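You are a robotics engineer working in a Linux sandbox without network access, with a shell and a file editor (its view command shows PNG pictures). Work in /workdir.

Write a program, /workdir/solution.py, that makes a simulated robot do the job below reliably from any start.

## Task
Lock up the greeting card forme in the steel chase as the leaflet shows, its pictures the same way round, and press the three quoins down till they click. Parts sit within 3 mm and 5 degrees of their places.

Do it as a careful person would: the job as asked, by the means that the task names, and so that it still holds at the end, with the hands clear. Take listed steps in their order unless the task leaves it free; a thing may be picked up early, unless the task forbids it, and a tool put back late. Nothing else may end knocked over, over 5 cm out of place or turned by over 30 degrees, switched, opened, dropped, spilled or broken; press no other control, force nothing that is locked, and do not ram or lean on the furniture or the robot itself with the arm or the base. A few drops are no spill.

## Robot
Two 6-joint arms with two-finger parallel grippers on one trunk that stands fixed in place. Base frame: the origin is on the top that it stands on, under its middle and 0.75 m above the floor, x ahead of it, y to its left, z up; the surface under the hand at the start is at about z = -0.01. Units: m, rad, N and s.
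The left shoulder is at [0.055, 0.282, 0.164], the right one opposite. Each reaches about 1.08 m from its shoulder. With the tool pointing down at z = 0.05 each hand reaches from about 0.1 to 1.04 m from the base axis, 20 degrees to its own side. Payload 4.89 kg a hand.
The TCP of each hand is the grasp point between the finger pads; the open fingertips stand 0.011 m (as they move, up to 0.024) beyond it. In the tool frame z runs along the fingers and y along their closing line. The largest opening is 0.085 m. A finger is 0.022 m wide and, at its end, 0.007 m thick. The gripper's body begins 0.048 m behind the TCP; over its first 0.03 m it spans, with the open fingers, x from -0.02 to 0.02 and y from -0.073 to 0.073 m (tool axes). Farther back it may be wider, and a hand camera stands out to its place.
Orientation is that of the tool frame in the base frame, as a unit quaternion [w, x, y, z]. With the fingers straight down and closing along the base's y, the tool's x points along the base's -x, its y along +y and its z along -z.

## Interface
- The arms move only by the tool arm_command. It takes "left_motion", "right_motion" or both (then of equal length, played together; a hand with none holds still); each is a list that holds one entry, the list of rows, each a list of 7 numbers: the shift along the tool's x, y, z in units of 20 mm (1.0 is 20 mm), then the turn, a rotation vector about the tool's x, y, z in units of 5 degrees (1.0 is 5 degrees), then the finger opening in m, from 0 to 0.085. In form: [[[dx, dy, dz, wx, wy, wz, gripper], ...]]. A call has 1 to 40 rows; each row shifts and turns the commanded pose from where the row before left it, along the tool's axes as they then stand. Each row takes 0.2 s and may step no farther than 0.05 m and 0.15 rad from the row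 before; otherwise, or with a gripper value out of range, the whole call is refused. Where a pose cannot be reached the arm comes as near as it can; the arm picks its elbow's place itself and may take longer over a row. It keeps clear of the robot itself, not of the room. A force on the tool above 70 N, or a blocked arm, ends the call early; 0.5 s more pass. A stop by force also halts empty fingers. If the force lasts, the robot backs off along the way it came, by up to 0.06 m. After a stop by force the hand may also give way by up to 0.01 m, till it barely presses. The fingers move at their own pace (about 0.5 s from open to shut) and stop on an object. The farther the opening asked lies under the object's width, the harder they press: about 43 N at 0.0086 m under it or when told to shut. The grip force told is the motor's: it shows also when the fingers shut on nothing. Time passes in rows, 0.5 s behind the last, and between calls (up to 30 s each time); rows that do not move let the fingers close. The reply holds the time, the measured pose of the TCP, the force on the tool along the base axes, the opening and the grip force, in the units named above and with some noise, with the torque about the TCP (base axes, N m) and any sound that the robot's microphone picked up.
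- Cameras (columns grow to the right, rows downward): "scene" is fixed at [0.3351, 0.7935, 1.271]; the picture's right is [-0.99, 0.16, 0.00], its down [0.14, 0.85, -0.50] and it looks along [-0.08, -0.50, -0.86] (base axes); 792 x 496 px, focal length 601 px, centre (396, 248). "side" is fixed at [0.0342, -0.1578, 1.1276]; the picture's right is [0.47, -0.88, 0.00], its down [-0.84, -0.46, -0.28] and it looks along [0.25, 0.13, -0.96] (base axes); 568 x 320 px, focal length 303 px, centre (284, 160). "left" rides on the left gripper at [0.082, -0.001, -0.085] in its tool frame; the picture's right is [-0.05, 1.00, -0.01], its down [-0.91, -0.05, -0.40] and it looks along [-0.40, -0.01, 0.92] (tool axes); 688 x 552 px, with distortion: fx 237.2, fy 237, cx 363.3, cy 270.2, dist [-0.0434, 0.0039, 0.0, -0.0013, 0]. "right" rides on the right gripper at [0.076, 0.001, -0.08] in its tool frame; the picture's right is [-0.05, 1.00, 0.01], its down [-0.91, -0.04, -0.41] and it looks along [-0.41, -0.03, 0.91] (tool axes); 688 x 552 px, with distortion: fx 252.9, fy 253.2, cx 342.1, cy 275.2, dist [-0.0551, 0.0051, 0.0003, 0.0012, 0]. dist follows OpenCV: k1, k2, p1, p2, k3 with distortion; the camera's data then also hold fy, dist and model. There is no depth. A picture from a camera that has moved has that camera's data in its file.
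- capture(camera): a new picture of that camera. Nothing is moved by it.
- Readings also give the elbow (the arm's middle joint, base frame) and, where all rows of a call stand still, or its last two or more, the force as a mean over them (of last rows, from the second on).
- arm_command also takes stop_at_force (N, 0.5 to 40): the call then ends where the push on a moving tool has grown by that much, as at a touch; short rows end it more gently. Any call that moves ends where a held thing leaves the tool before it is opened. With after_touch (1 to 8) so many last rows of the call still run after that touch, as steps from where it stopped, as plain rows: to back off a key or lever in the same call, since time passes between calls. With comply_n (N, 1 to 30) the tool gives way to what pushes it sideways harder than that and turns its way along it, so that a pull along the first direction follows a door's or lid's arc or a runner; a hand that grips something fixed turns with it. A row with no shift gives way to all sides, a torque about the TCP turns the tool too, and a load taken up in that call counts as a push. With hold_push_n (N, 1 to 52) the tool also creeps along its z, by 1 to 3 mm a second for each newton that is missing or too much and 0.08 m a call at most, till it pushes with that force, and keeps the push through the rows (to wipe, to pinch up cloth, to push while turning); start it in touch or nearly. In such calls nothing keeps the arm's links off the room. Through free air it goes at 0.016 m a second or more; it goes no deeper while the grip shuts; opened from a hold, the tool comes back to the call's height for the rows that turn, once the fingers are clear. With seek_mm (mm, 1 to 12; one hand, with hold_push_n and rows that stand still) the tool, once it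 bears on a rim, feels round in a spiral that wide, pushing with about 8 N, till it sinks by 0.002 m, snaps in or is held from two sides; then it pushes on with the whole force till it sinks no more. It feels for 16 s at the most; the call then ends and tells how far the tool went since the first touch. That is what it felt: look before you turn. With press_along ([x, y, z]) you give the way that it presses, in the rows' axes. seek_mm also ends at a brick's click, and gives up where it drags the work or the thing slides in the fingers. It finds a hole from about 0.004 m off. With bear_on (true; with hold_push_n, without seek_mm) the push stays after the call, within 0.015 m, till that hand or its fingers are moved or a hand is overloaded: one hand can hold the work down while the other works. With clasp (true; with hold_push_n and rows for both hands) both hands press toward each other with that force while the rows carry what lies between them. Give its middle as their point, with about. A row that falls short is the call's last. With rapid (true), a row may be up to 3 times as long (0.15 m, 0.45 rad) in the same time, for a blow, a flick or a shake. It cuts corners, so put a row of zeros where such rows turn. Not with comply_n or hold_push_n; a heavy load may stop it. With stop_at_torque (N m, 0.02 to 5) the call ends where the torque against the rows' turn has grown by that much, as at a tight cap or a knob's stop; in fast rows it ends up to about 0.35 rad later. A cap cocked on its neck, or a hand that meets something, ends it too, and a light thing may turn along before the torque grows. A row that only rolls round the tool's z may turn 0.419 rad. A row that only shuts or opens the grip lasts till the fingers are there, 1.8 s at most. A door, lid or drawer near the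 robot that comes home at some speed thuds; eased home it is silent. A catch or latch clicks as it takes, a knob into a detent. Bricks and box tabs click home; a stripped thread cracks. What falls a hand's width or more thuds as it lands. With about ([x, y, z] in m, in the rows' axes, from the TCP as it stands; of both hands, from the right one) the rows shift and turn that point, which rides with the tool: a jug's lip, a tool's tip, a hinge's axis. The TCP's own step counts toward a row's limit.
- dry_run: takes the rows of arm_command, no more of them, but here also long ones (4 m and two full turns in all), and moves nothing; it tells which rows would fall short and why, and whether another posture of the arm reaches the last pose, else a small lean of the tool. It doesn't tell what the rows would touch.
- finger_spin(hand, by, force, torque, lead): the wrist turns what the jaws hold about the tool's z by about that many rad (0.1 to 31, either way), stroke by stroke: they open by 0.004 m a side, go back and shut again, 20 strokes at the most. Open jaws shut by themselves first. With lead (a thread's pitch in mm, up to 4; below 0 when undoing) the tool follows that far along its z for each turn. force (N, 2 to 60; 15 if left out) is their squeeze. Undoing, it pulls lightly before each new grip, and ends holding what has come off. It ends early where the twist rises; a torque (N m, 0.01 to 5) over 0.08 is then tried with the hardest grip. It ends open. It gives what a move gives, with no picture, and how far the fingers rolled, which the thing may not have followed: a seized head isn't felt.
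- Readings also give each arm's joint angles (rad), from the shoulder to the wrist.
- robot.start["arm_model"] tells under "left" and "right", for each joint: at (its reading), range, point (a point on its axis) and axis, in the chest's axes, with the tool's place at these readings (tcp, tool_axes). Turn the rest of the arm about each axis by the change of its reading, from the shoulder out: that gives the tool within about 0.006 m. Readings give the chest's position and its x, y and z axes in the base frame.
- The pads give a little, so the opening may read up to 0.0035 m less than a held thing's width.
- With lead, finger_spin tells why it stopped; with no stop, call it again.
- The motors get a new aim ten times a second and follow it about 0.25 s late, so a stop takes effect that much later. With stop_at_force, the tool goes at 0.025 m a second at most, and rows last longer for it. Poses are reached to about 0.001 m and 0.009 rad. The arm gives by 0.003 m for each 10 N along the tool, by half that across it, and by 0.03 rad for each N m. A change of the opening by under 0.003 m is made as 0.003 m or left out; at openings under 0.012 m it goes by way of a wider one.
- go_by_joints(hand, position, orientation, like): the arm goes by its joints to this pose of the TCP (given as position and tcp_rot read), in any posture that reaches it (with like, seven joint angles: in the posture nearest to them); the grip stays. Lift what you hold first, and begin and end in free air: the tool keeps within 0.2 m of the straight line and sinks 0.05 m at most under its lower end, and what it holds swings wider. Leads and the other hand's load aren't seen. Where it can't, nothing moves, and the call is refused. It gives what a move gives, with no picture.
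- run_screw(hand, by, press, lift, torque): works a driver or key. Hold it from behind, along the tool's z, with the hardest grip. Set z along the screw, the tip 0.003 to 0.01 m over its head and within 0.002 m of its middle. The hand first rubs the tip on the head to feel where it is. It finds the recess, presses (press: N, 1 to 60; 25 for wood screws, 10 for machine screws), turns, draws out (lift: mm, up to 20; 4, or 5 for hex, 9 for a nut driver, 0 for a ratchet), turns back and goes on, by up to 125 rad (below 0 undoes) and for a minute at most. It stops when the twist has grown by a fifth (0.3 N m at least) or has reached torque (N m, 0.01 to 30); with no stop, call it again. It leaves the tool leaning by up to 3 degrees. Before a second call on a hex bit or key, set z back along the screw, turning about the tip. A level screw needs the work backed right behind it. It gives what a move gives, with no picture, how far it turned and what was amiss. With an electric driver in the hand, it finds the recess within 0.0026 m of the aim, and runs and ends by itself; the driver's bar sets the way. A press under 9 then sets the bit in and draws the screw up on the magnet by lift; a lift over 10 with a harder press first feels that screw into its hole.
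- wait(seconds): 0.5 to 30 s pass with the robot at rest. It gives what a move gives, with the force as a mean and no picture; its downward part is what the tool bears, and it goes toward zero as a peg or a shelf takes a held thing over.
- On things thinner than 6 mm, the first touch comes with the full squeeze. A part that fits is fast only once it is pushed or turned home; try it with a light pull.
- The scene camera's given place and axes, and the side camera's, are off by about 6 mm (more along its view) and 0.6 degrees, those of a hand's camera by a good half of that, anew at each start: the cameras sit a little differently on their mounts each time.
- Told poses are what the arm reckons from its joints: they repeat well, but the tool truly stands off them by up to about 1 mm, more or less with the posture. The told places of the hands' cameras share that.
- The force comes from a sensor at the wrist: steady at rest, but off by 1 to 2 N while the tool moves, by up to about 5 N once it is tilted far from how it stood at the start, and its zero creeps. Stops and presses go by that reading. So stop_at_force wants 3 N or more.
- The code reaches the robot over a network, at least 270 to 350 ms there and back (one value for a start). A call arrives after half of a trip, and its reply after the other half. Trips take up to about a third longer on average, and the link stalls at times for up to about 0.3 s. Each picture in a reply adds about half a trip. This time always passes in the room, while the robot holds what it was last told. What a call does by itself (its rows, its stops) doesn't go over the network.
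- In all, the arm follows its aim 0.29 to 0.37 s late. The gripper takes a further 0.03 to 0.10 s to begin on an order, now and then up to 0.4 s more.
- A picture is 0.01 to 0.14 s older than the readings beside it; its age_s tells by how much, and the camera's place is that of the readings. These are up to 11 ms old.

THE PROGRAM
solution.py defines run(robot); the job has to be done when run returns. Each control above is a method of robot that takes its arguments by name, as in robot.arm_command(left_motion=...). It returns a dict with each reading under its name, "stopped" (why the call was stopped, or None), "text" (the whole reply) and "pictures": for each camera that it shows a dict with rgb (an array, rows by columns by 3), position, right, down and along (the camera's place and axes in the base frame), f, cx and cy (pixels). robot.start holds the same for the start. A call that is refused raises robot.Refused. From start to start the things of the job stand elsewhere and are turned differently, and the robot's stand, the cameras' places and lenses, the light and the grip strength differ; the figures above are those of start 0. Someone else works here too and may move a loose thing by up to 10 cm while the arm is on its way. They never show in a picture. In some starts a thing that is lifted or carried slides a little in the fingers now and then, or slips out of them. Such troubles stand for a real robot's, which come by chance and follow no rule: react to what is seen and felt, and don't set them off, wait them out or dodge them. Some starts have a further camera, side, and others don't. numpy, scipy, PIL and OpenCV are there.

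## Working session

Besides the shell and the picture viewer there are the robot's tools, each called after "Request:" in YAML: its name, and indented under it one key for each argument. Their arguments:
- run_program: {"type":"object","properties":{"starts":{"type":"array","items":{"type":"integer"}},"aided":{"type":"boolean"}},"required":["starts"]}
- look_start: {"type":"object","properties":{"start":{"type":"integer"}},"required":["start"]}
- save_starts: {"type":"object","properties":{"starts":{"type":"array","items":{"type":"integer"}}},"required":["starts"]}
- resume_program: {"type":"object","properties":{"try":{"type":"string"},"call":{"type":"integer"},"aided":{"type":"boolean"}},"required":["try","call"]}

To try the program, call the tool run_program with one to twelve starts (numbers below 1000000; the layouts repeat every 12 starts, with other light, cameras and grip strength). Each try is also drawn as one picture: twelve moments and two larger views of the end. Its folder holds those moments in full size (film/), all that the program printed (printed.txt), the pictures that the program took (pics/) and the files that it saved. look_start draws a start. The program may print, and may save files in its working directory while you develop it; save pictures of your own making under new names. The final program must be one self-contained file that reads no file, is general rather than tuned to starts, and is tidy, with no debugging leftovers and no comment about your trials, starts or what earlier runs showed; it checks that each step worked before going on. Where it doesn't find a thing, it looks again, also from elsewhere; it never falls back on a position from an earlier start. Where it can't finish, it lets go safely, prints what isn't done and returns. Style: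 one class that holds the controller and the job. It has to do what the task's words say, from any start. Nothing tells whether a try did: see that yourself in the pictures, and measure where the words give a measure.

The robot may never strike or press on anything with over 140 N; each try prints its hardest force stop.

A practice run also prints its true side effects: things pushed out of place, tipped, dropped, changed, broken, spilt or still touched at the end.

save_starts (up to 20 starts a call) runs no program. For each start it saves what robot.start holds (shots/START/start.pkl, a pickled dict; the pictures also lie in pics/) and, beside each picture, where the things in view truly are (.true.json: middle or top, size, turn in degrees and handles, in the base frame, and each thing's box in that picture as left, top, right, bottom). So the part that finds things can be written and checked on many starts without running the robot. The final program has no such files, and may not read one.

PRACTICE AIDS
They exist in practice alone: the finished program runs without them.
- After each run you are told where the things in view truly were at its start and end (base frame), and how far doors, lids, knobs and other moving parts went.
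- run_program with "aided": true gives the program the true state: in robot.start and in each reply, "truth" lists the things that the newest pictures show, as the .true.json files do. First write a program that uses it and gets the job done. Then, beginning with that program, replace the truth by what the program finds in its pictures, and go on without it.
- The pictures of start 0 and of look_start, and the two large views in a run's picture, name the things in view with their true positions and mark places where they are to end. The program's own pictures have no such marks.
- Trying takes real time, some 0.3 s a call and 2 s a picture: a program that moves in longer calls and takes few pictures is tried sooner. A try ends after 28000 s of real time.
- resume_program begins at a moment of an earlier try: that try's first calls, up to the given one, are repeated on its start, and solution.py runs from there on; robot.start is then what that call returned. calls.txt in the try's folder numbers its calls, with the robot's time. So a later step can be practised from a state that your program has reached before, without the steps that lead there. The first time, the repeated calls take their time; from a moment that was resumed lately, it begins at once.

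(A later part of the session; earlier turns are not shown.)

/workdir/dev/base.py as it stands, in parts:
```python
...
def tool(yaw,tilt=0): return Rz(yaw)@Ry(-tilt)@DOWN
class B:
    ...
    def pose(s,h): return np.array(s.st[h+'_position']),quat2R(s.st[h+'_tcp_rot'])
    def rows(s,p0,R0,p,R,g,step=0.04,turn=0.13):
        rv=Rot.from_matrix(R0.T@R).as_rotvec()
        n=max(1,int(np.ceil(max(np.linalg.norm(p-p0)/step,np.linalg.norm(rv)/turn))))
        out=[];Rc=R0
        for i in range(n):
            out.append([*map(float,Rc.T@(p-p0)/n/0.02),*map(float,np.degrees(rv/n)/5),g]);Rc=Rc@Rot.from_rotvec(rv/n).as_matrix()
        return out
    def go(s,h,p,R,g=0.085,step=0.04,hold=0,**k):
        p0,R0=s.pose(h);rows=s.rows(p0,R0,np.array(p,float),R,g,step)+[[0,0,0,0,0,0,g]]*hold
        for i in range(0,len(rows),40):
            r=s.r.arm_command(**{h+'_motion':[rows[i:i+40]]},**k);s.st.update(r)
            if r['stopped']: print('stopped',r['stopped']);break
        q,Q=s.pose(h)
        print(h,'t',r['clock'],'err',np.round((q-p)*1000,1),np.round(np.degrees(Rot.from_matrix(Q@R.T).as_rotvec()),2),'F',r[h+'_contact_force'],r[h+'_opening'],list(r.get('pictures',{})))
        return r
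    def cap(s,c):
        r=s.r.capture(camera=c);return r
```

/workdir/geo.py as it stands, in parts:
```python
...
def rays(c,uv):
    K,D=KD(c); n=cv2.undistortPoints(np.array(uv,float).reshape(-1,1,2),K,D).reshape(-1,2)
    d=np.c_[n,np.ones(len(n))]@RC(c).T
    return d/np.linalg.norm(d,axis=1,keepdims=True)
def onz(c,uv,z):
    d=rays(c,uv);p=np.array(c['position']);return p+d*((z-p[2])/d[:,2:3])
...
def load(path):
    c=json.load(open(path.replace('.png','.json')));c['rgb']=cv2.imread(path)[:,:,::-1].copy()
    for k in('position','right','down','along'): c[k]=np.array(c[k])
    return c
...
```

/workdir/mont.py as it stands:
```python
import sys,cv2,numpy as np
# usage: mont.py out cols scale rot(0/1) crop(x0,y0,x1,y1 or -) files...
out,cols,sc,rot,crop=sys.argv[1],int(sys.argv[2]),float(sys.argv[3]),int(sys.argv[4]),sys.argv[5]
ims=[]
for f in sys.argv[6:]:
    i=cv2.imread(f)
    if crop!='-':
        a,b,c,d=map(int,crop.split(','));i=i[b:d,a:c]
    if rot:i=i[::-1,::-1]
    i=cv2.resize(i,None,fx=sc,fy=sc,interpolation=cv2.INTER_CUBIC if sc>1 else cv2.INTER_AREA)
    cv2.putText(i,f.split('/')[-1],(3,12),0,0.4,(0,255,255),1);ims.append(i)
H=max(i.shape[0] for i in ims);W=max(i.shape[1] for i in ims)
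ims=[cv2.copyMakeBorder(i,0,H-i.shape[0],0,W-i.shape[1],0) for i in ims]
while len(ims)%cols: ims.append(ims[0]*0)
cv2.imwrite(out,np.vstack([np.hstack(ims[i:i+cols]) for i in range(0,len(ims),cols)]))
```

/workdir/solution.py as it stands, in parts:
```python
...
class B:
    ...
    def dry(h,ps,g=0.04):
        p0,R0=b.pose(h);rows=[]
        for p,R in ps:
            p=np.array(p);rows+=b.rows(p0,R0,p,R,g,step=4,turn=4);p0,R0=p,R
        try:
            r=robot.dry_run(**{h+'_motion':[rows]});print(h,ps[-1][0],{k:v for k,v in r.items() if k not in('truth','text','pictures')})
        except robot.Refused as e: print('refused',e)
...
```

Request:
run_program:
  starts: [0]
  aided: true

```text
start 0: the program ran to its end; ended at 80 s after 55 calls; force stops 0; side effects: none; picture: runs/004_start0/film.png
truly, at the start (base frame, m): long wooden stick middle [0.185, 0.17, -0.001], turned 83.0 degrees; copper lantern die middle [0.237, -0.478, 0.002], turned -96.0 degrees; green spacer middle [0.459, -0.072, 0.0], turned 102.0 degrees; big brass die middle [0.296, -0.325, 0.002], turned -115.0 degrees; green spacer middle [0.229, 0.246, 0.0], turned 175.0 degrees; copper lantern die middle [0.375, -0.179, 0.002], turned -116.0 degrees; long wooden stick middle [0.444, 0.071, -0.001], turned -60.0 degrees; black quad middle [0.339, -0.368, 0.0], turned 80.0 degrees; long brass die middle [0.296, -0.216, 0.002], turned 149.0 degrees; small coin die middle [0.101, -0.001, 0.002], turned -111.0 degrees; black quad middle [0.195, -0.329, 0.0], turned -17.0 degrees; long wooden stick middle [0.226, 0.461, -0.001], turned -82.0 degrees; dark side stick middle [0.5, 0.323, -0.001], turned -74.0 degrees; red spring quoin middle [0.462, -0.325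, 0.0], turned -135.0 degrees; red spring quoin middle [0.186, 0.298, 0.0], turned 2.0 degrees; blue spring quoin middle [0.488, -0.26, 0.0], turned 118.0 degrees
truly, at the end (base frame, m): long wooden stick middle [0.185, 0.17, -0.001], turned 83.0 degrees; copper lantern die middle [0.237, -0.478, 0.002], turned -96.0 degrees; green spacer middle [0.459, -0.072, 0.0], turned 102.0 degrees; big brass die middle [0.296, -0.325, 0.002], turned -115.0 degrees; green spacer middle [0.229, 0.246, 0.0], turned 175.0 degrees; copper lantern die middle [0.375, -0.179, 0.002], turned -116.0 degrees; long wooden stick middle [0.444, 0.071, -0.001], turned -60.0 degrees; black quad middle [0.339, -0.368, 0.0], turned 80.0 degrees; long brass die middle [0.296, -0.216, 0.002], turned 149.0 degrees; small coin die middle [0.101, -0.001, 0.002], turned -111.0 degrees; black quad middle [0.195, -0.329, 0.0], turned -17.0 degrees; long wooden stick middle [0.226, 0.461, -0.001], turned -82.0 degrees; dark side stick middle [0.5, 0.323, -0.001], turned -74.0 degrees; red spring quoin middle [0.462, -0.325, 0.0], turned -135.0 degrees; red spring quoin middle [0.186, 0.298, 0.0], turned 2.0 degrees; blue spring quoin middle [0.488, -0.26, 0.0], turned 118.0 degrees
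t [0.12, -0.36, 0.02] {'stopped': None, 'left hand would fall short': 'row 2, 3 (row 2: the arm would meet the other arm; short by 0.198 m and 0.0 rad; no clear posture reaches the last pose from here)'}
left [0.14, 0, 0.02] {'stopped': None, 'every row is in reach': ''}
left [0.12, 0, 0.02] {'stopped': None, 'every row is in reach': ''}
left [0.1, 0, 0.02] {'stopped': None, 'every row is in reach': ''}
left [0.08, 0, 0.02] {'stopped': None, 'every row is in reach': ''}
left [0.05, 0, 0.02] {'stopped': None, 'left hand would fall short': "row 3 (row 3: the arm would meet the robot's body; short by 0.022 m and 0.0 rad; no clear posture reaches the last pose from here; it does with the tool turned by [-0.017, 0.262, 0.0] rad about the base axes)"}
left [0.0, 0, 0.02] {'stopped': None, 'left hand would fall short': "row 3 (row 3: the arm would meet the robot's body; short by 0.071 m and 0.0 rad; no clear posture reaches the last pose from here)"}
right t 16.5 err [-0.3  0.  -0.4] [-0.11  0.    0.  ] F [-0.2, -0.4, -0.1] 0.0853 []
left t 20.1 err [-0.4  0.8  0.3] [0.07 0.3  0.16] F [-0.5, 0.3, -2.0] 0.0853 []
left t 22.9 err [-1.8 -0.8 -0.6] [ 0.35 -0.4  -0.32] F [-1.5, -0.1, -2.4] 0.0853 []
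right t 24.7 err [0.3 0.6 0.4] [-0.5   0.11 -0.05] F [-0.7, -0.3, 0.0] 0.0853 []
right t 27.0 err [ 0.1 -0.1  0.2] [0.11 0.   0.23] F [-0.5, 0.1, 0.3] 0.0853 []
right t 29.3 err [ 0.1  0.  -0.1] [ 0.14 -0.08 -0.16] F [-0.3, -0.1, 0.2] 0.0853 []
right t 32.7 err [ 0.  -0.1 -0.5] [ 0.08  0.08 -0.04] F [-0.6, -0.1, 0.0] 0.0853 []
right t 35.9 err [-0.1  0.   0.3] [ 0.14 -0.08 -0.16] F [-0.5, 0.2, -0.1] 0.0244 []
right t 39.2 err [0.1 0.  0.1] [-0.24  0.08 -0.04] F [-0.5, 0.0, 0.4] 0.0244 []
right t 42.5 err [0.  0.  0.5] [-0.06  0.22  0.17] F [0.0, 0.1, 0.2] 0.0244 []
right t 47.0 err [0.  0.2 0.6] [ 0.21 -0.08 -0.07] F [0.0, 0.3, 0.2] 0.0244 []
right t 51.4 err [0.  0.  0.1] [-0.17 -0.28  0.2 ] F [-0.4, 0.4, -0.1] 0.0 []
right t 55.2 err [0.1 0.  0.7] [0.19 0.17 0.15] F [-0.3, 0.3, 0.0] 0.0 []
right t 58.5 err [ 0.5 -0.1 -0.5] [0.05 0.25 0.06] F [-0.3, 0.3, 0.2] 0.0 []
right t 63.3 err [ 0.5 -0.1 -0.8] [-0.16 -0.   -0.37] F [-0.1, 0.3, 0.0] 0.0 []
left t 67.8 err [ 0.2 -0.1  1. ] [-0.51 -0.04  0.11] F [-1.0, -1.0, -3.2] 0.0853 []
left t 70.2 err [-1.1  0.7 -1.3] [ 0.61  0.43 -0.26] F [-0.1, -0.6, -3.3] 0.0853 []
right t 74.6 err [-0.7 -0.3 -0.6] [ 0.15 -0.21  0.06] F [-0.1, -0.2, 0.2] 0.0853 []
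right t 79.0 err [-0.3 -0.1 -0.9] [0.01 0.02 0.19] F [0.6, -0.2, -0.5] 0.0853 []
```

```bash
cd /workdir/runs/004_start0; grep stopped printed.txt | head -17 | sed "s/'stopped': None, //" | cut -c1-330; cd pics; F=$(ls *_left.png | tail -n +2); python3 /workdir/mont.py /workdir/pics/a.png 3 0.95 1 - $F $(ls *_right.png | tail -1); ls *.png
```

```text
right [0.36, -0.42, 0.02] {'every row is in reach': ''}
right [0.33, -0.42, 0.02] {'every row is in reach': ''}
right [0.3, -0.42, 0.02] {'right hand would fall short': "row 2 (row 2: the arm would meet the robot's body; short by 0.018 m and 0.0 rad; no clear posture reaches the last pose from here; it does with the tool turned by [0.0, -0.262, 0.0] rad about the base axes)"}
right [0.27, -0.42, 0.02] {'right hand would fall short': "row 2 (row 2: the arm would meet the robot's body; short by 0.044 m and 0.0 rad; another posture of the arm reaches the last pose)"}
right [0.24, -0.42, 0.02] {'right hand would fall short': "row 1, 2 (row 1: the arm would meet the robot's body; short by 0.054 m and 0.349 rad; no clear posture reaches the last pose from here; it does with the tool turned by [-0.262, 0.0, 0.0] rad about the base axes)"}
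right [0.2, -0.42, 0.02] {'right hand would fall short': "row 1, 2 (row 1: the arm would meet the robot's body; short by 0.106 m and 0.646 rad; no clear posture reaches the last pose from here)"}
right [0.22, -0.42, 0.02] {'every row is in reach': ''}
right [0.2, -0.42, 0.02] {'every row is in reach': ''}
right [0.18, -0.42, 0.02] {'every row is in reach': ''}
right [0.16, -0.42, 0.02] {'every row is in reach': ''}
right [0.14, -0.42, 0.02] {'right hand would fall short': "row 2 (row 2: the arm would meet the robot's body; short by 0.029 m and 0.0 rad; no clear posture reaches the last pose from here)"}
left [0.2, -0.36, 0.02] {'left hand would fall short': 'row 2, 3 (row 2: the arm would meet the other arm; short by 0.155 m and 0.0 rad; no clear posture reaches the last pose from here)'}
left [0.18, -0.36, 0.02] {'left hand would fall short': 'row 2, 3 (row 2: the arm would meet the other arm; short by 0.163 m and 0.0 rad; no clear posture reaches the last pose from here)'}
left [0.16, -0.36, 0.02] {'left hand would fall short': 'row 2, 3 (row 2: the arm would meet the other arm; short by 0.172 m and 0.0 rad; no clear posture reaches the last pose from here)'}
left [0.15, -0.36, 0.02] {'left hand would fall short': 'row 2, 3 (row 2: the arm would meet the other arm; short by 0.178 m and 0.0 rad; no clear posture reaches the last pose from here)'}
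left [0.14, -0.36, 0.02] {'left hand would fall short': 'row 2, 3 (row 2: the arm would meet the other arm; short by 0.186 m and 0.0 rad; no clear posture reaches the last pose from here)'}
left [0.12, -0.36, 0.02] {'left hand would fall short': 'row 2, 3 (row 2: the arm would meet the other arm; short by 0.198 m and 0.0 rad; no clear posture reaches the last pose from here)'}
000_left.png
000_right.png
000_scene.png
000_side.png
036_left.png
040_left.png
044_left.png
048_left.png
052_left.png
056_left.png
057_scene.png
058_side.png
062_left.png
066_right.png
```

View /workdir/pics/a.png

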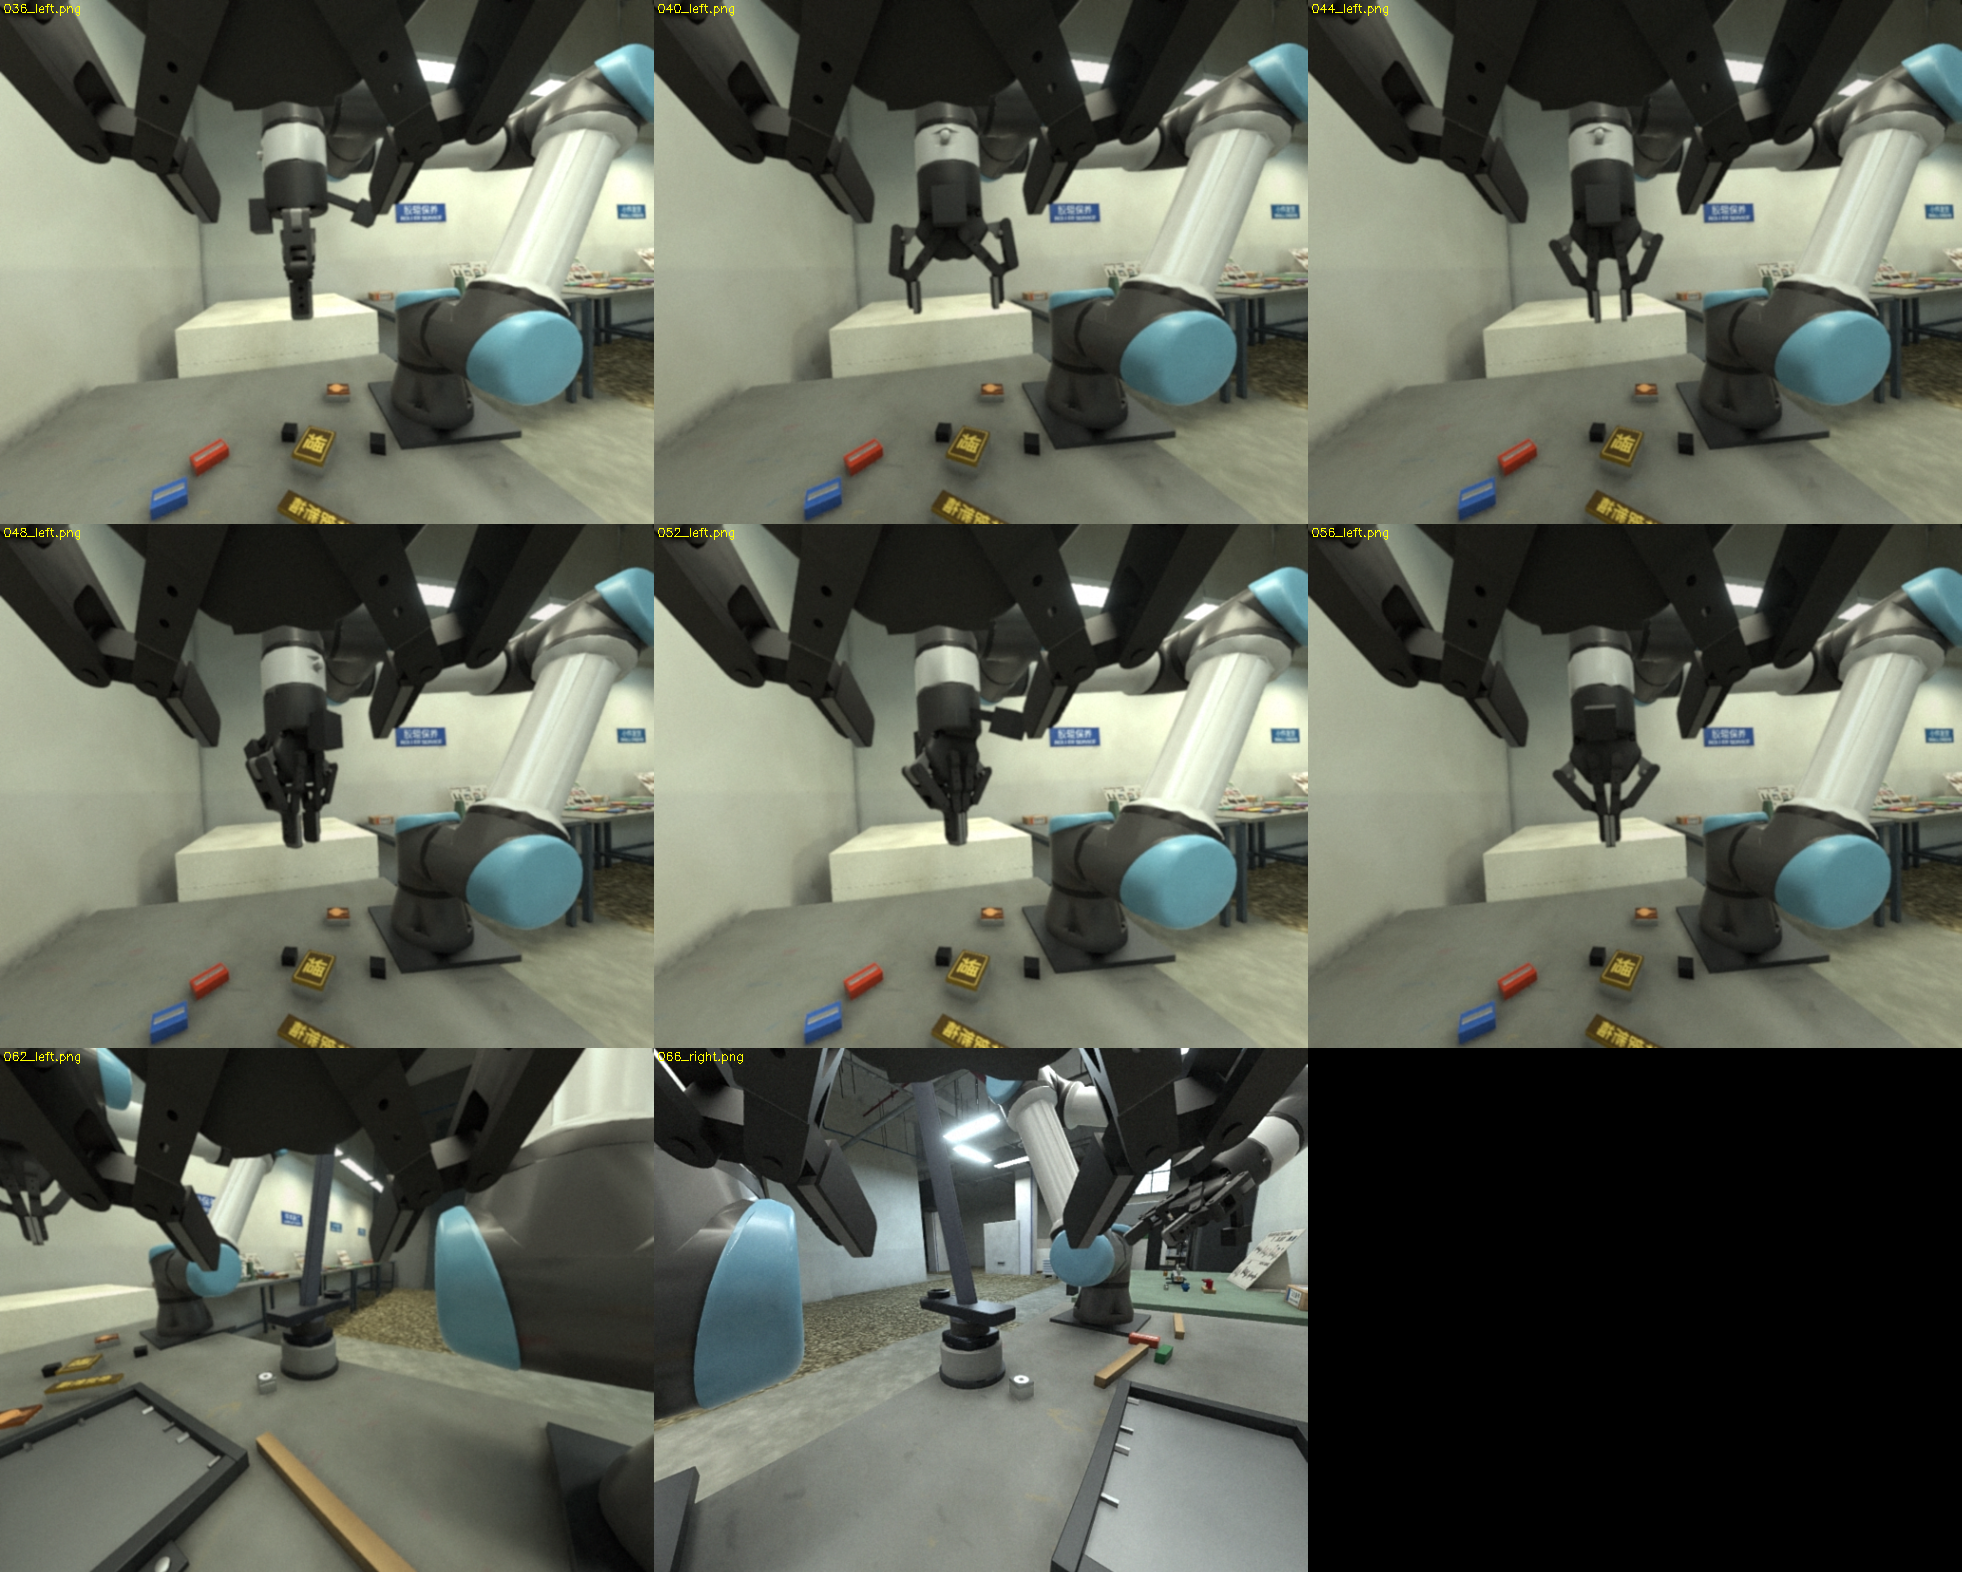

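```bash
cd /workdir; python3 -c "
from geo import *
d='runs/004_start0/pics/'
def px(x,y,col,row): return (687-(x-654*col)/0.95,551-(y-524*row)/0.95)
L=load(d+'062_left.png');R=load(d+'066_right.png')
print('foot',onz(L,[px(309,1379,1,2) if 0 else px(309,1379,0,2),px(280,1368,0,2),px(338,1368,0,2)],-0.01),onz(R,[px(972,1388,1,2),px(939,1376,1,2),px(1004,1376,1,2)],-0.01))
def ony(c,uv,y):
    r=rays(c,uv);p=c['position'];return np.round(p+r*((y-p[1])/r[:,1:2]),3)
print('pole',ony(L,[px(310,1300,0,2),px(326,1160,0,2),px(270,1315,0,2),px(348,1300,0,2)],0),ony(R,[px(968,1298,1,2),px(924,1085,1,2),px(1012,1314,1,2),px(922,1302,1,2)],0))
c=load(d+'036_left.png')
print(ony(c,[px(*p,0,0) for p in [(302,319),(250,200),(252,232),(378,212),(368,227),(352,218),(362,199),(262,165),(326,165),(283,240),(316,240)]],-0.25)-[0.3,-0.25,0.25])
c=load(d+'040_left.png')
print(ony(c,[px(*p,1,0) for p in [(916,312),(998,307),(1018,262),(1008,220),(889,270),(893,228),(1005,280)]],-0.25)-[0.3,-0.25,0.25])
c=load(d+'044_left.png')
print(ony(c,[px(*p,2,0) for p in [(1598,321),(1627,320),(1662,240),(1550,244),(1643,282),(1575,287)]],-0.25)-[0.3,-0.25,0.25])
print('plate',onz(c,[px(1676,382,2,0),px(1713,441,2,0),px(1828,432,2,0)],0.0))
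"; cd runs/004_start0/pics; python3 /workdir/mont.py /workdir/pics/a.png 3 4 1 300,200,440,330 036_left.png 044_left.png 056_left.png
```

```text
foot [[ 0.03691053  0.02907352 -0.01      ]
 [ 0.04056326 -0.03791028 -0.01      ]
 [-0.02326345  0.04615538 -0.01      ]] [[ 0.04142282 -0.03952109 -0.01      ]
 [-0.02535627 -0.05173679 -0.01      ]
 [ 0.05449256  0.0186005  -0.01      ]]
pole [[-0.006  0.     0.113]
 [-0.059  0.     0.343]
 [ 0.084  0.     0.106]
 [-0.132  0.     0.091]] [[-0.002  0.     0.114]
 [-0.081  0.     0.445]
 [ 0.086  0.     0.103]
 [-0.144  0.     0.09 ]]
[[ 0.004  0.    -0.022]
 [ 0.056  0.     0.119]
 [ 0.056  0.     0.082]
 [-0.091  0.     0.097]
 [-0.079  0.     0.08 ]
 [-0.061  0.     0.091]
 [-0.074  0.     0.113]
 [ 0.04   0.     0.159]
 [-0.034  0.     0.155]
 [ 0.02   0.     0.07 ]
 [-0.017  0.     0.068]]
[[ 0.05   0.    -0.011]
 [-0.045  0.    -0.011]
 [-0.072  0.     0.04 ]
 [-0.063  0.     0.089]
 [ 0.078  0.     0.039]
 [ 0.07   0.     0.087]
 [-0.055  0.     0.02 ]]
[[ 0.018  0.    -0.023]
 [-0.016  0.    -0.024]
 [-0.061  0.     0.066]
 [ 0.068  0.     0.069]
 [-0.037  0.     0.019]
 [ 0.042  0.     0.017]]
plate [[ 0.15999056 -0.52217659  0.        ]
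 [ 0.15347116 -0.33465586  0.        ]
 [-0.03478821 -0.32709519  0.        ]]
```

View /workdir/pics/a.png

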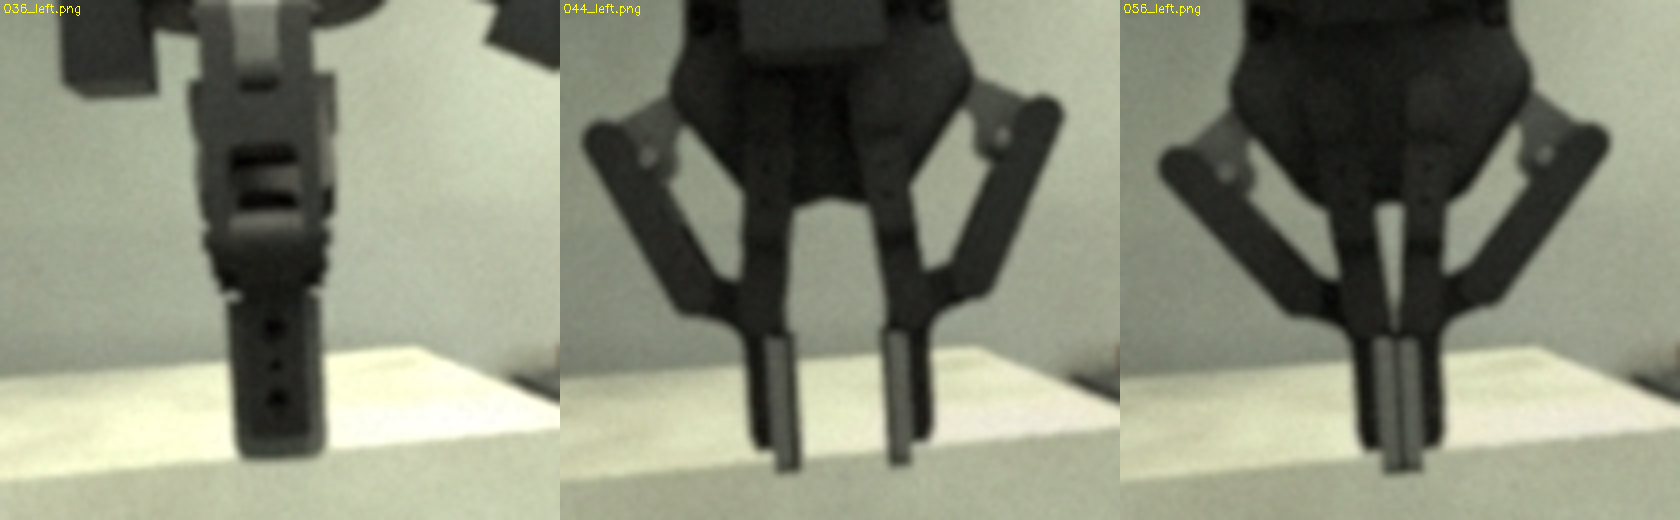

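```bash
cd /workdir; cat > dev/p0_head.py <<'E'
"""Locks up the greeting card forme in the steel chase and presses the quoins home.

Lengths are in metres and angles in radians unless a name says otherwise.
"""
import itertools
from types import SimpleNamespace as Record

import cv2
import numpy as np
from scipy import ndimage
from scipy.optimize import least_squares
from scipy.spatial.transform import Rotation

MM = 0.001
HANDS = ("left", "right")
OTHER = {"left": "right", "right": "left"}
SIDE = {"left": 1.0, "right": -1.0}
OPEN = 0.085
UP = np.array([0.0, 0.0, 1.0])


# ---------------------------------------------------------------- geometry

def turn(axis, angle):
    """Rotation matrices about base axis 0, 1 or 2, for one angle or many."""
    angle = np.asarray(angle, float)
    i, j = (axis + 1) % 3, (axis + 2) % 3
    out = np.zeros(angle.shape + (3, 3))
    out[..., axis, axis] = 1
    out[..., i, i] = out[..., j, j] = np.cos(angle)
    out[..., j, i] = np.sin(angle)
    out[..., i, j] = -np.sin(angle)
    return out


def from_rotvec(vector):
    return Rotation.from_rotvec(vector).as_matrix()


def to_rotvec(matrix):
    return Rotation.from_matrix(matrix).as_rotvec()


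def wrap(angle, period=2 * np.pi):
    return (angle + period / 2) % period - period / 2


def norm(vectors):
    return np.linalg.norm(vectors, axis=-1)


def tool_axes(heading, lean=0.0):
    """Tool pointing down, its camera facing along heading; lean swings the tips that way."""
    return turn(2, heading) @ turn(1, -np.asarray(lean)) @ np.diag([-1.0, 1.0, -1.0])


def tip_length(opening):
    """How far the fingertips stand beyond the TCP at this opening."""
    return np.sqrt(0.0575 ** 2 - (opening / 2 - 0.0057) ** 2) - 0.033


E
cat > dev/p1_kin.py <<'E'
# ---------------------------------------------------------------- arms
# A stance fixes one arm: (swing of the shoulder, reach and height of the wrist, pitch and
# roll of the tool, last joint). The right arm is treated as the mirror image of the left.

SHOULDER = np.array([0.06, 0.42, 0.164])
UPPER_ARM, FOREARM, WRIST, HAND, ASIDE = 0.425, 0.392, 0.1, 0.242, 0.134
STANCE_WEIGHT = np.array([0.5, 1.0, 1.0, 0.3, 0.3, 0.12])


def stance_of(hand, position, axes):
    """Inverse kinematics, for one tool pose or many."""
    mirror = np.array([1.0, SIDE[hand], 1.0])
    axes = axes * mirror[:, None] * mirror
    wrist = position * mirror - HAND * axes[..., 2]
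    x, y = wrist[..., 0] - SHOULDER[0], wrist[..., 1] - SHOULDER[1]
    reach = np.sqrt(np.maximum(x * x + y * y - ASIDE ** 2, 0))
    swing = wrap(np.arctan2(y, x) + np.arctan2(ASIDE, reach))
    local = turn(2, -swing) @ axes @ tool_axes(0)
    pitch = np.arctan2(local[..., 0, 2], local[..., 2, 2])
    roll = -np.arcsin(np.clip(local[..., 1, 2], -1, 1))
    rest = turn(0, -roll) @ turn(1, -pitch) @ local
    last = np.arctan2(rest[..., 1, 0], rest[..., 0, 0])
    return np.stack(np.broadcast_arrays(swing, reach, wrist[..., 2], pitch, roll, last), -1)


def pose_of(hand, stance):
    """Forward kinematics, for one stance or many."""
    swing, reach, height, pitch, roll, last = np.moveaxis(np.asarray(stance, float), -1, 0)
    plane = turn(2, swing)
    axes = plane @ turn(1, pitch) @ turn(0, roll) @ tool_axes(last)
    wrist = SHOULDER + plane[..., 0] * reach[..., None] - plane[..., 1] * ASIDE
    wrist[..., 2] = height
    mirror = np.array([1.0, SIDE[hand], 1.0])
    return (wrist + HAND * axes[..., 2]) * mirror, axes * mirror[:, None] * mirror


def chain(a, b, radius, count):
    """Balls (x, y, z, radius) in a row from a to b."""
    a, b = np.broadcast_arrays(np.asarray(a, float), np.asarray(b, float))
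    centres = a[..., None, :] + (b - a)[..., None, :] * np.linspace(0, 1, count)[:, None]
    return np.concatenate([centres, np.full(centres.shape[:-1] + (1,), radius)], -1)


MAST = np.vstack([chain([0, 0, 0.0], [0, 0, 0.05], 0.06, 3),
                  chain([-0.13, 0, 0.1], [0.045, 0, 0.1], 0.034, 8),
                  chain([0, 0, 0.12], [-0.19, 0, 0.9], 0.03, 24)])


def arm_balls(hand, stances, opening):
    """Balls that cover an arm in each stance, and whether the joints allow that stance."""
    swing, reach, height, pitch, roll, last = stances.T
    plane = turn(2, swing)
    mirror = np.array([1.0, SIDE[hand], 1.0])

    def at(ahead, aside, above):
        local = np.stack(np.broadcast_arrays(ahead, aside, above, swing)[:3], -1)
        return (SHOULDER + np.einsum("nij,nj->ni", plane, local)) * mirror

    x, z = reach - WRIST * np.cos(pitch), height - SHOULDER[2] + WRIST * np.sin(pitch)
    span = np.maximum(np.hypot(x, z), MM)
    cosine = (UPPER_ARM ** 2 + span ** 2 - FOREARM ** 2) / (2 * UPPER_ARM * span)
    lift = np.arctan2(x, z) - np.arccos(np.clip(cosine, -1, 1))
    ex, ez = UPPER_ARM * np.sin(lift), UPPER_ARM * np.cos(lift)
    allowed = ((span > 0.135) & (span < 0.803) & (lift > -1.55) & (reach > 0.08)
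               & (abs(swing) < 2.9) & (abs(last) < 3.0) & (abs(roll) < 1.15))
    position, axes = pose_of(hand, stances)
    wrist = position - HAND * axes[..., 2]
    knee = at(x, -ASIDE, z)
    half, tip = opening / 2, tip_length(opening)
    local = np.array([[0.078, 0, -0.097, 0.03], [0.05, 0, -0.11, 0.02], [-0.044, 0, -0.1, 0.03]]
                     + [[0, side * y, along, radius] for side in (-1, 1) for y, along, radius in
                        [(0.018, -0.075, 0.028), (0.053, -0.072, 0.021),
                         (0.036 + half / 2, tip - 0.072, 0.02), (half + 0.016, tip - 0.052, 0.02),
                         (half + 0.008, tip - 0.03, 0.014), (half + 0.004, tip - 0.011, 0.011)]])
    gripper = position[:, None] + np.einsum("nij,kj->nki", axes, local[:, :3])
    radii = np.broadcast_to(local[:, 3:], gripper.shape[:2] + (1,))
    return Record(
        allowed=allowed, position=position, axes=axes,
        root=np.concatenate([chain(at(0, 0, -0.16), at(0, 0, -0.13), 0.076, 2),
                             chain(at(0, 0, -0.09), at(0, 0, 0.025), 0.064, 4),
                             chain(at(0, -0.04, 0), at(0, -0.16, 0), 0.066, 4),
                             chain(at(0, -0.138, 0), at(ex, -0.138, ez), 0.054, 11)], 1),
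        elbow=chain(at(ex, -0.16, ez), at(ex, -0.007, ez), 0.066, 5),
        forearm=chain(at(ex, -0.007, ez), at(x, -0.007, z), 0.044, 12),
        wrist=np.concatenate([chain(at(x, 0.012, z), knee, 0.045, 5),
                              chain(knee - 0.2 * (wrist - knee), wrist, 0.045, 5)], 1),
        hand=np.concatenate([chain(wrist - 0.02 * axes[..., 2], position - 0.115 * axes[..., 2], 0.042, 7),
                             np.concatenate([gripper, radii], -1)], 1))


def all_balls(arm):
    return np.concatenate([arm.root, arm.elbow, arm.forearm, arm.wrist, arm.hand], 1)


def gap(a, b):
    """Least distance between two sets of balls, for each stance."""
    p, q = a[..., :3], b[..., :3]
    square = (p * p).sum(-1)[..., None] + (q * q).sum(-1)[..., None, :] - 2 * p @ np.swapaxes(q, -1, -2)
    return (np.sqrt(np.maximum(square, 0)) - a[..., 3:] - b[..., None, :, 3]).min((-1, -2))


def own_gap(arm):
    """Clearance of an arm from itself and from the mast."""
    outer = np.concatenate([arm.forearm[:, 7:], arm.wrist, arm.hand], 1)
    return np.minimum.reduce([gap(outer[:, 5:], arm.root), gap(outer[:, :5], arm.root[:, :10]),
                              gap(arm.hand[:, 4:], arm.forearm), gap(all_balls(arm), MAST)])


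def between(a, b, step=0.012):
    count = int(np.ceil(abs((b - a) * STANCE_WEIGHT).sum() / step)) + 1
    return np.linspace(a, b, max(count, 2))


def find_route(start, goal, is_free, rng):
    """Stances from start to goal whose straight links are free, or None."""
    def linked(a, b):
        return is_free(between(a, b, 0.08)).all() and is_free(between(a, b)).all()

    def length(route):
        return sum(norm((b - a) * STANCE_WEIGHT) for a, b in zip(route, route[1:]))

    if linked(start, goal):
        return [start, goal]
    trees = [[[start]], [[goal]]]
    routes = []
    for attempt in range(900):
        mine, theirs = trees[attempt % 2], trees[1 - attempt % 2]
        spread = np.array([0.4, 0.15, 0.12, 0.0, 0.0, 0.5]) * rng.uniform(0.3, 1.5)
        share = rng.uniform(size=6)
        share[4] = share[3]
        aim = start + (goal - start) * share + rng.normal(size=6) * spread + [0, 0, 0.06, 0, 0, 0]
        branch = min(mine, key=lambda b: norm((b[-1] - aim) * STANCE_WEIGHT))
        steps = between(branch[-1], aim)
        reached = np.argmin(np.append(is_free(steps), False))
        if reached < 4:
            continue
        branch = branch + [steps[reached - 2]]
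        mine.append(branch)
        near = min(theirs, key=lambda b: norm((b[-1] - branch[-1]) * STANCE_WEIGHT))
        for other in (theirs[0], near):
            if linked(branch[-1], other[-1]):
                routes.append((branch + other[::-1])[::1 - 2 * (attempt % 2)])
                break
        if len(routes) >= 5:
            break
    if not routes:
        return None
    route, short = min(routes, key=length), [start]
    while len(route) > 1:
        far = next(i for i in range(len(route) - 1, 0, -1) if i == 1 or linked(route[0], route[i]))
        route = route[far:]
        short.append(route[0])
    return short


E
cat dev/p0_head.py dev/p1_kin.py dev/base.py > solution.py; cat >> solution.py <<'E'
def run(robot):
    b=B(robot)
    b.go('left',[0.55,0.27,0.33],tool(0))
    b.go('left',[0.35,0.5,0.3],tool(0))
    b.go('right',[0.4,-0.5,0.3],tool(0))
    rng=np.random.default_rng(0);log=[]
    def st(h): return stance_of(h,*b.pose(h))
    def goto(h,c):
        for s in np.linspace(st(h),np.array(c),5)[1:]: b.go(h,*pose_of(h,s),g=0.05)
    def probe(h,sample,n):
        k=0
        while k<n:
            c0=st(h);c1=sample();S=between(c0,c1,0.004)
            arm=arm_balls(h,S,0.05);oth=all_balls(arm_balls(OTHER[h],st(OTHER[h])[None],0.05))
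            g=np.minimum(own_gap(arm),gap(all_balls(arm),oth))
            if g.min()>0.03: continue
            want=rng.uniform(-0.02,0.03);i=np.argmax(g<want)
            if i==0 or not arm.allowed[:i+1].all() or arm.position[:i+1,2].min()<0.01: continue
            k+=1
            p0,R0=b.pose(h);rows=[]
            for s in np.linspace(c0,S[i],9)[1:]:
                p,R=pose_of(h,s);rows+=b.rows(p0,R0,p,R,0.05,step=4,turn=4);p0,R0=p,R
            r=robot.dry_run(**{h+'_motion':[rows]})
            log.append((h,S[i],st(OTHER[h]),g[i],r['text']))
    def near(h,base,rmax):
        def f():
            a=rng.uniform(-1.5,1.5);r=rng.uniform(0.05,rmax)
            return stance_of(h,np.array([base[0]+r*np.cos(a),base[1]+r*np.sin(a),rng.uniform(0.02,0.1)]),tool_axes(rng.uniform(-3,3),rng.choice([0,0,0.4,-0.4,0.7,-0.7])))
        return f
    goto('left',[2.4,0.35,0.5,0,0,0])
    goto('right',[0,0.45,0.35,0,0,0])
    b.cap('scene');b.cap('side')
    probe('right',near('right',(0.06,-0.42),0.25),70)
    goto('right',[0.9,0.45,0.35,0,0,0])
    probe('right',near('right',(0.0,0),0.12),30)
    goto('right',[1.0,0.7,0.35,0,0,0])
    probe('right',near('right',(0.06,0.42),0.14),50)
    pickle.dump(log,open('dry.pkl','wb'))
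E
```

```text
(no output)
```

Request:
run_program:
  starts: [0]
  aided: true

```text
start 0: the program ran to its end; ended at 90 s after 171 calls; force stops 0; side effects: none; picture: runs/005_start0/film.png
truly, at the start (base frame, m): long wooden stick middle [0.185, 0.17, -0.001], turned 83.0 degrees; copper lantern die middle [0.237, -0.478, 0.002], turned -96.0 degrees; green spacer middle [0.459, -0.072, 0.0], turned 102.0 degrees; big brass die middle [0.296, -0.325, 0.002], turned -115.0 degrees; green spacer middle [0.229, 0.246, 0.0], turned 175.0 degrees; copper lantern die middle [0.375, -0.179, 0.002], turned -116.0 degrees; long wooden stick middle [0.444, 0.071, -0.001], turned -60.0 degrees; black quad middle [0.339, -0.368, 0.0], turned 80.0 degrees; long brass die middle [0.296, -0.216, 0.002], turned 149.0 degrees; small coin die middle [0.101, -0.001, 0.002], turned -111.0 degrees; black quad middle [0.195, -0.329, 0.0], turned -17.0 degrees; long wooden stick middle [0.226, 0.461, -0.001], turned -82.0 degrees; dark side stick middle [0.5, 0.323, -0.001], turned -74.0 degrees; red spring quoin middle [0.462, -0.325, 0.0], turned -135.0 degrees; red spring quoin middle [0.186, 0.298, 0.0], turned 2.0 degrees; blue spring quoin middle [0.488, -0.26, 0.0], turned 118.0 degrees
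truly, at the end (base frame, m): long wooden stick middle [0.185, 0.17, -0.001], turned 83.0 degrees; copper lantern die middle [0.237, -0.478, 0.002], turned -96.0 degrees; green spacer middle [0.459, -0.072, 0.0], turned 102.0 degrees; big brass die middle [0.296, -0.325, 0.002], turned -115.0 degrees; green spacer middle [0.229, 0.246, 0.0], turned 175.0 degrees; copper lantern die middle [0.375, -0.179, 0.002], turned -116.0 degrees; long wooden stick middle [0.444, 0.071, -0.001], turned -60.0 degrees; black quad middle [0.339, -0.368, 0.0], turned 80.0 degrees; long brass die middle [0.296, -0.216, 0.002], turned 149.0 degrees; small coin die middle [0.101, -0.001, 0.002], turned -111.0 degrees; black quad middle [0.195, -0.329, 0.0], turned -17.0 degrees; long wooden stick middle [0.226, 0.461, -0.001], turned -82.0 degrees; dark side stick middle [0.5, 0.323, -0.001], turned -74.0 degrees; red spring quoin middle [0.462, -0.325, 0.0], turned -135.0 degrees; red spring quoin middle [0.186, 0.298, 0.0], turned 2.0 degrees; blue spring quoin middle [0.488, -0.26, 0.0], turned 118.0 degrees
left t 1.4 err [-0.7 -0.2  0. ] [ 0.   -0.11  0.  ] F [-0.4, 0.0, -0.8] 0.0853 []
left t 4.0 err [0.8 0.4 0.6] [-0.23 -0.23  0.  ] F [0.1, -0.5, -0.8] 0.0853 []
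right t 6.7 err [-1.1  0.   0.7] [ 0.23 -0.11  0.  ] F [0.0, 0.6, 0.2] 0.0853 []
left t 8.6 err [ 0.5  0.2 -0. ] [-0.33 -0.1  -0.08] F [0.2, -0.4, 0.1] 0.0504 []
left t 10.6 err [-0.8 -0.5  1.3] [ 0.57 -0.02  0.06] F [-0.2, 0.3, 0.1] 0.0504 []
left t 12.5 err [ 0.1  0.1 -0.2] [-0.04  0.32  0.1 ] F [-0.1, 0.2, -0.2] 0.0504 []
left t 15.4 err [0.7 1.  0.2] [-0.51 -0.05 -0.22] F [-0.2, 0.4, -0.6] 0.0504 []
right t 16.7 err [-0.2  0.1 -0.3] [-0.    0.23  0.  ] F [-0.6, -0.3, 0.0] 0.05 []
right t 18.1 err [ 0.8  0.6 -0.2] [-0.11  0.11  0.  ] F [-0.4, -0.1, 0.2] 0.05 []
right t 19.5 err [ 0.1 -0.4  0.1] [ 0.23 -0.23  0.  ] F [-0.7, -0.4, 0.3] 0.05 []
right t 21.0 err [-0.1 -0.5  0.1] [-0.34 -0.23  0.  ] F [0.1, 0.1, 0.1] 0.05 []
right t 50.0 err [ 0.3 -0.2  0. ] [0.52 0.08 0.03] F [-0.5, 0.1, 0.1] 0.05 []
right t 51.6 err [-0.  -0.   0.5] [-0.24  0.13 -0.23] F [-0.2, 0.7, 0.0] 0.05 []
right t 53.3 err [-0.1  0.2 -0. ] [-0.15 -0.04  0.14] F [-0.1, 0.2, -0.3] 0.05 []
right t 55.0 err [ 0.4  0.3 -0.2] [ 0.1   0.21 -0.03] F [-0.5, 0.5, 0.0] 0.05 []
right t 67.2 err [ 0.3 -0.   0.2] [ 0.02 -0.2   0.3 ] F [-0.6, 0.3, -0.1] 0.05 []
right t 68.6 err [-0.8 -0.5  0.2] [ 0.15  0.05 -0.33] F [-0.4, 0.6, 0.1] 0.05 []
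right t 69.9 err [ 0.7  0.1 -0.2] [0.18 0.1  0.18] F [-0.4, 0.2, -0.1] 0.05 []
right t 71.2 err [-0.1  0.2  1.2] [-0.37 -0.19 -0.03] F [0.0, 0.2, -0.3] 0.05 []
```

```bash
cd /workdir; python3 -c "
import pickle,glob,re,numpy as np
L=pickle.load(open(sorted(glob.glob('runs/*/dry.pkl'))[-1],'rb'))
for a,b in((0,70),(70,100),(100,150)):
    print(' '.join(f\"{l[3]*1000:.0f}{'' if 'every row' in l[4] else 'X' if 'meet' in l[4] else '?'}\" for l in sorted(L[a:b],key=lambda l:l[3])))
print(set(re.findall(r'row \d+: ([^;]*);',' '.join(l[4] for l in L))))
"
```

```text
-18X -13X -11X -11X -11X -9X -8X -7X -7 -4X -4 -3X -2X -1X -1X 0X 3X 3X 4X 4X 4X 4X 6X 6X 8X 8X 8X 9X 9 11 13X 13X 14 15X 15X 15X 16X 17 17 18 18 18 18X 19 19X 19X 20 20 22 22X 22 22 22 22 24 24 25 26 26 26 27 27 27 28 28 28 28 29 29 30
-21 -19 -17 -13 -12 -12X -12 -9 -9X -7 -7 -6 -4 -2 -1 1 3 5 6 8 9 10 12 12 16 16 18 19 20 24
-19X -18X -18X -16X -14X -14X -14X -14X -13X -12X -10X -6X -4X -3X -3X -2 -1X -0X 2 7 7X 8 9 9 9 10 11X 12 15 15X 16 16 17 17 17 18 18X 19 19 20 20 22 23 23 24X 25 25 26 26 27
{'the arm would meet the other arm', "the arm would meet the robot's body"}
```

```bash
cd /workdir; cat > an1.py <<'E'
import pickle,glob,re
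exec(open('dev/p0_head.py').read()+open('dev/p1_kin.py').read())
L=pickle.load(open(sorted(glob.glob('runs/*/dry.pkl'))[-1],'rb'))
out=[]
for n,(h,s,o,g,t) in enumerate(L):
    if 70<=n<100: continue
    arm=arm_balls(h,s[None],0.05);oth=arm_balls(OTHER[h],o[None],0.05)
    best=[]
    for an in('forearm','wrist','hand'):
        for bn,B in(('root',arm.root),('oroot',oth.root),('fore',arm.forearm)):
            A=getattr(arm,an)[0];B=B[0]
            D=norm(A[:,None,:3]-B[None,:,:3])-A[:,None,3]-B[None,:,3]
            if bn=='fore':
                if an!='hand':continue
                D[:4]=1
            if an=='forearm' and bn=='root': D[:,10:]=1
            i,j=np.unravel_index(D.argmin(),D.shape);best.append((D.min(),f'{an}{i}-{bn}{j}'))
    best.sort()
    m=re.search(r'short by ([\d.]+)',t)
    if (m and best[0][0]>0.005) or (not m and best[0][0]<0.015): out.append((bool(m),best[0][1],round(best[0][0]*1000),best[1][1],round(best[1][0]*1000),m and m.group(1)))
for o in sorted(out):print(*o)
E
python3 an1.py
```

```text
False hand0-oroot15 -2 wrist9-oroot15 2 None
False hand0-oroot15 15 wrist9-oroot15 23 None
False hand11-root7 9 wrist0-root5 28 None
False hand7-oroot4 9 wrist9-oroot5 90 None
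False hand7-oroot7 9 hand4-fore11 113 None
False hand7-oroot8 2 wrist9-oroot14 31 None
False hand7-oroot8 7 wrist9-oroot14 91 None
False hand7-oroot8 9 wrist9-oroot14 40 None
False hand7-oroot8 12 wrist9-oroot14 86 None
False hand7-root7 11 forearm10-root5 81 None
False hand9-oroot8 8 wrist9-oroot13 96 None
True hand11-oroot7 9 wrist9-oroot5 34 0.005
True hand11-root9 5 wrist0-root5 52 0.011
True hand11-root9 8 forearm10-root5 76 0.016
True hand11-root9 8 wrist0-root5 12 0.014
True hand11-root9 9 forearm10-root5 64 0.016
True hand11-root9 15 wrist0-root5 42 0.006
True hand15-oroot1 7 wrist9-oroot5 104 0.035
True hand17-oroot3 18 wrist9-oroot5 100 0.009
True hand7-oroot12 11 wrist9-oroot14 113 0.01
True hand7-oroot5 15 hand4-fore11 123 0.023
True hand7-oroot5 24 hand4-fore11 121 0.011
True wrist0-root5 6 forearm11-root5 7 0.014
True wrist0-root5 6 forearm11-root5 7 0.026
True wrist0-root5 8 forearm11-root5 9 0.018
True wrist0-root5 13 forearm11-root5 13 0.019
True wrist0-root5 13 forearm11-root5 14 0.016
True wrist0-root5 15 forearm11-root5 16 0.016
True wrist0-root5 18 forearm11-root5 19 0.008
True wrist5-root11 15 forearm11-root5 18 0.012
True wrist5-root11 16 forearm11-root5 22 0.004
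True wrist5-root12 19 forearm11-root5 21 0.006
True wrist5-root12 19 forearm11-root5 21 0.011
True wrist5-root12 22 forearm11-root5 23 0.005
```

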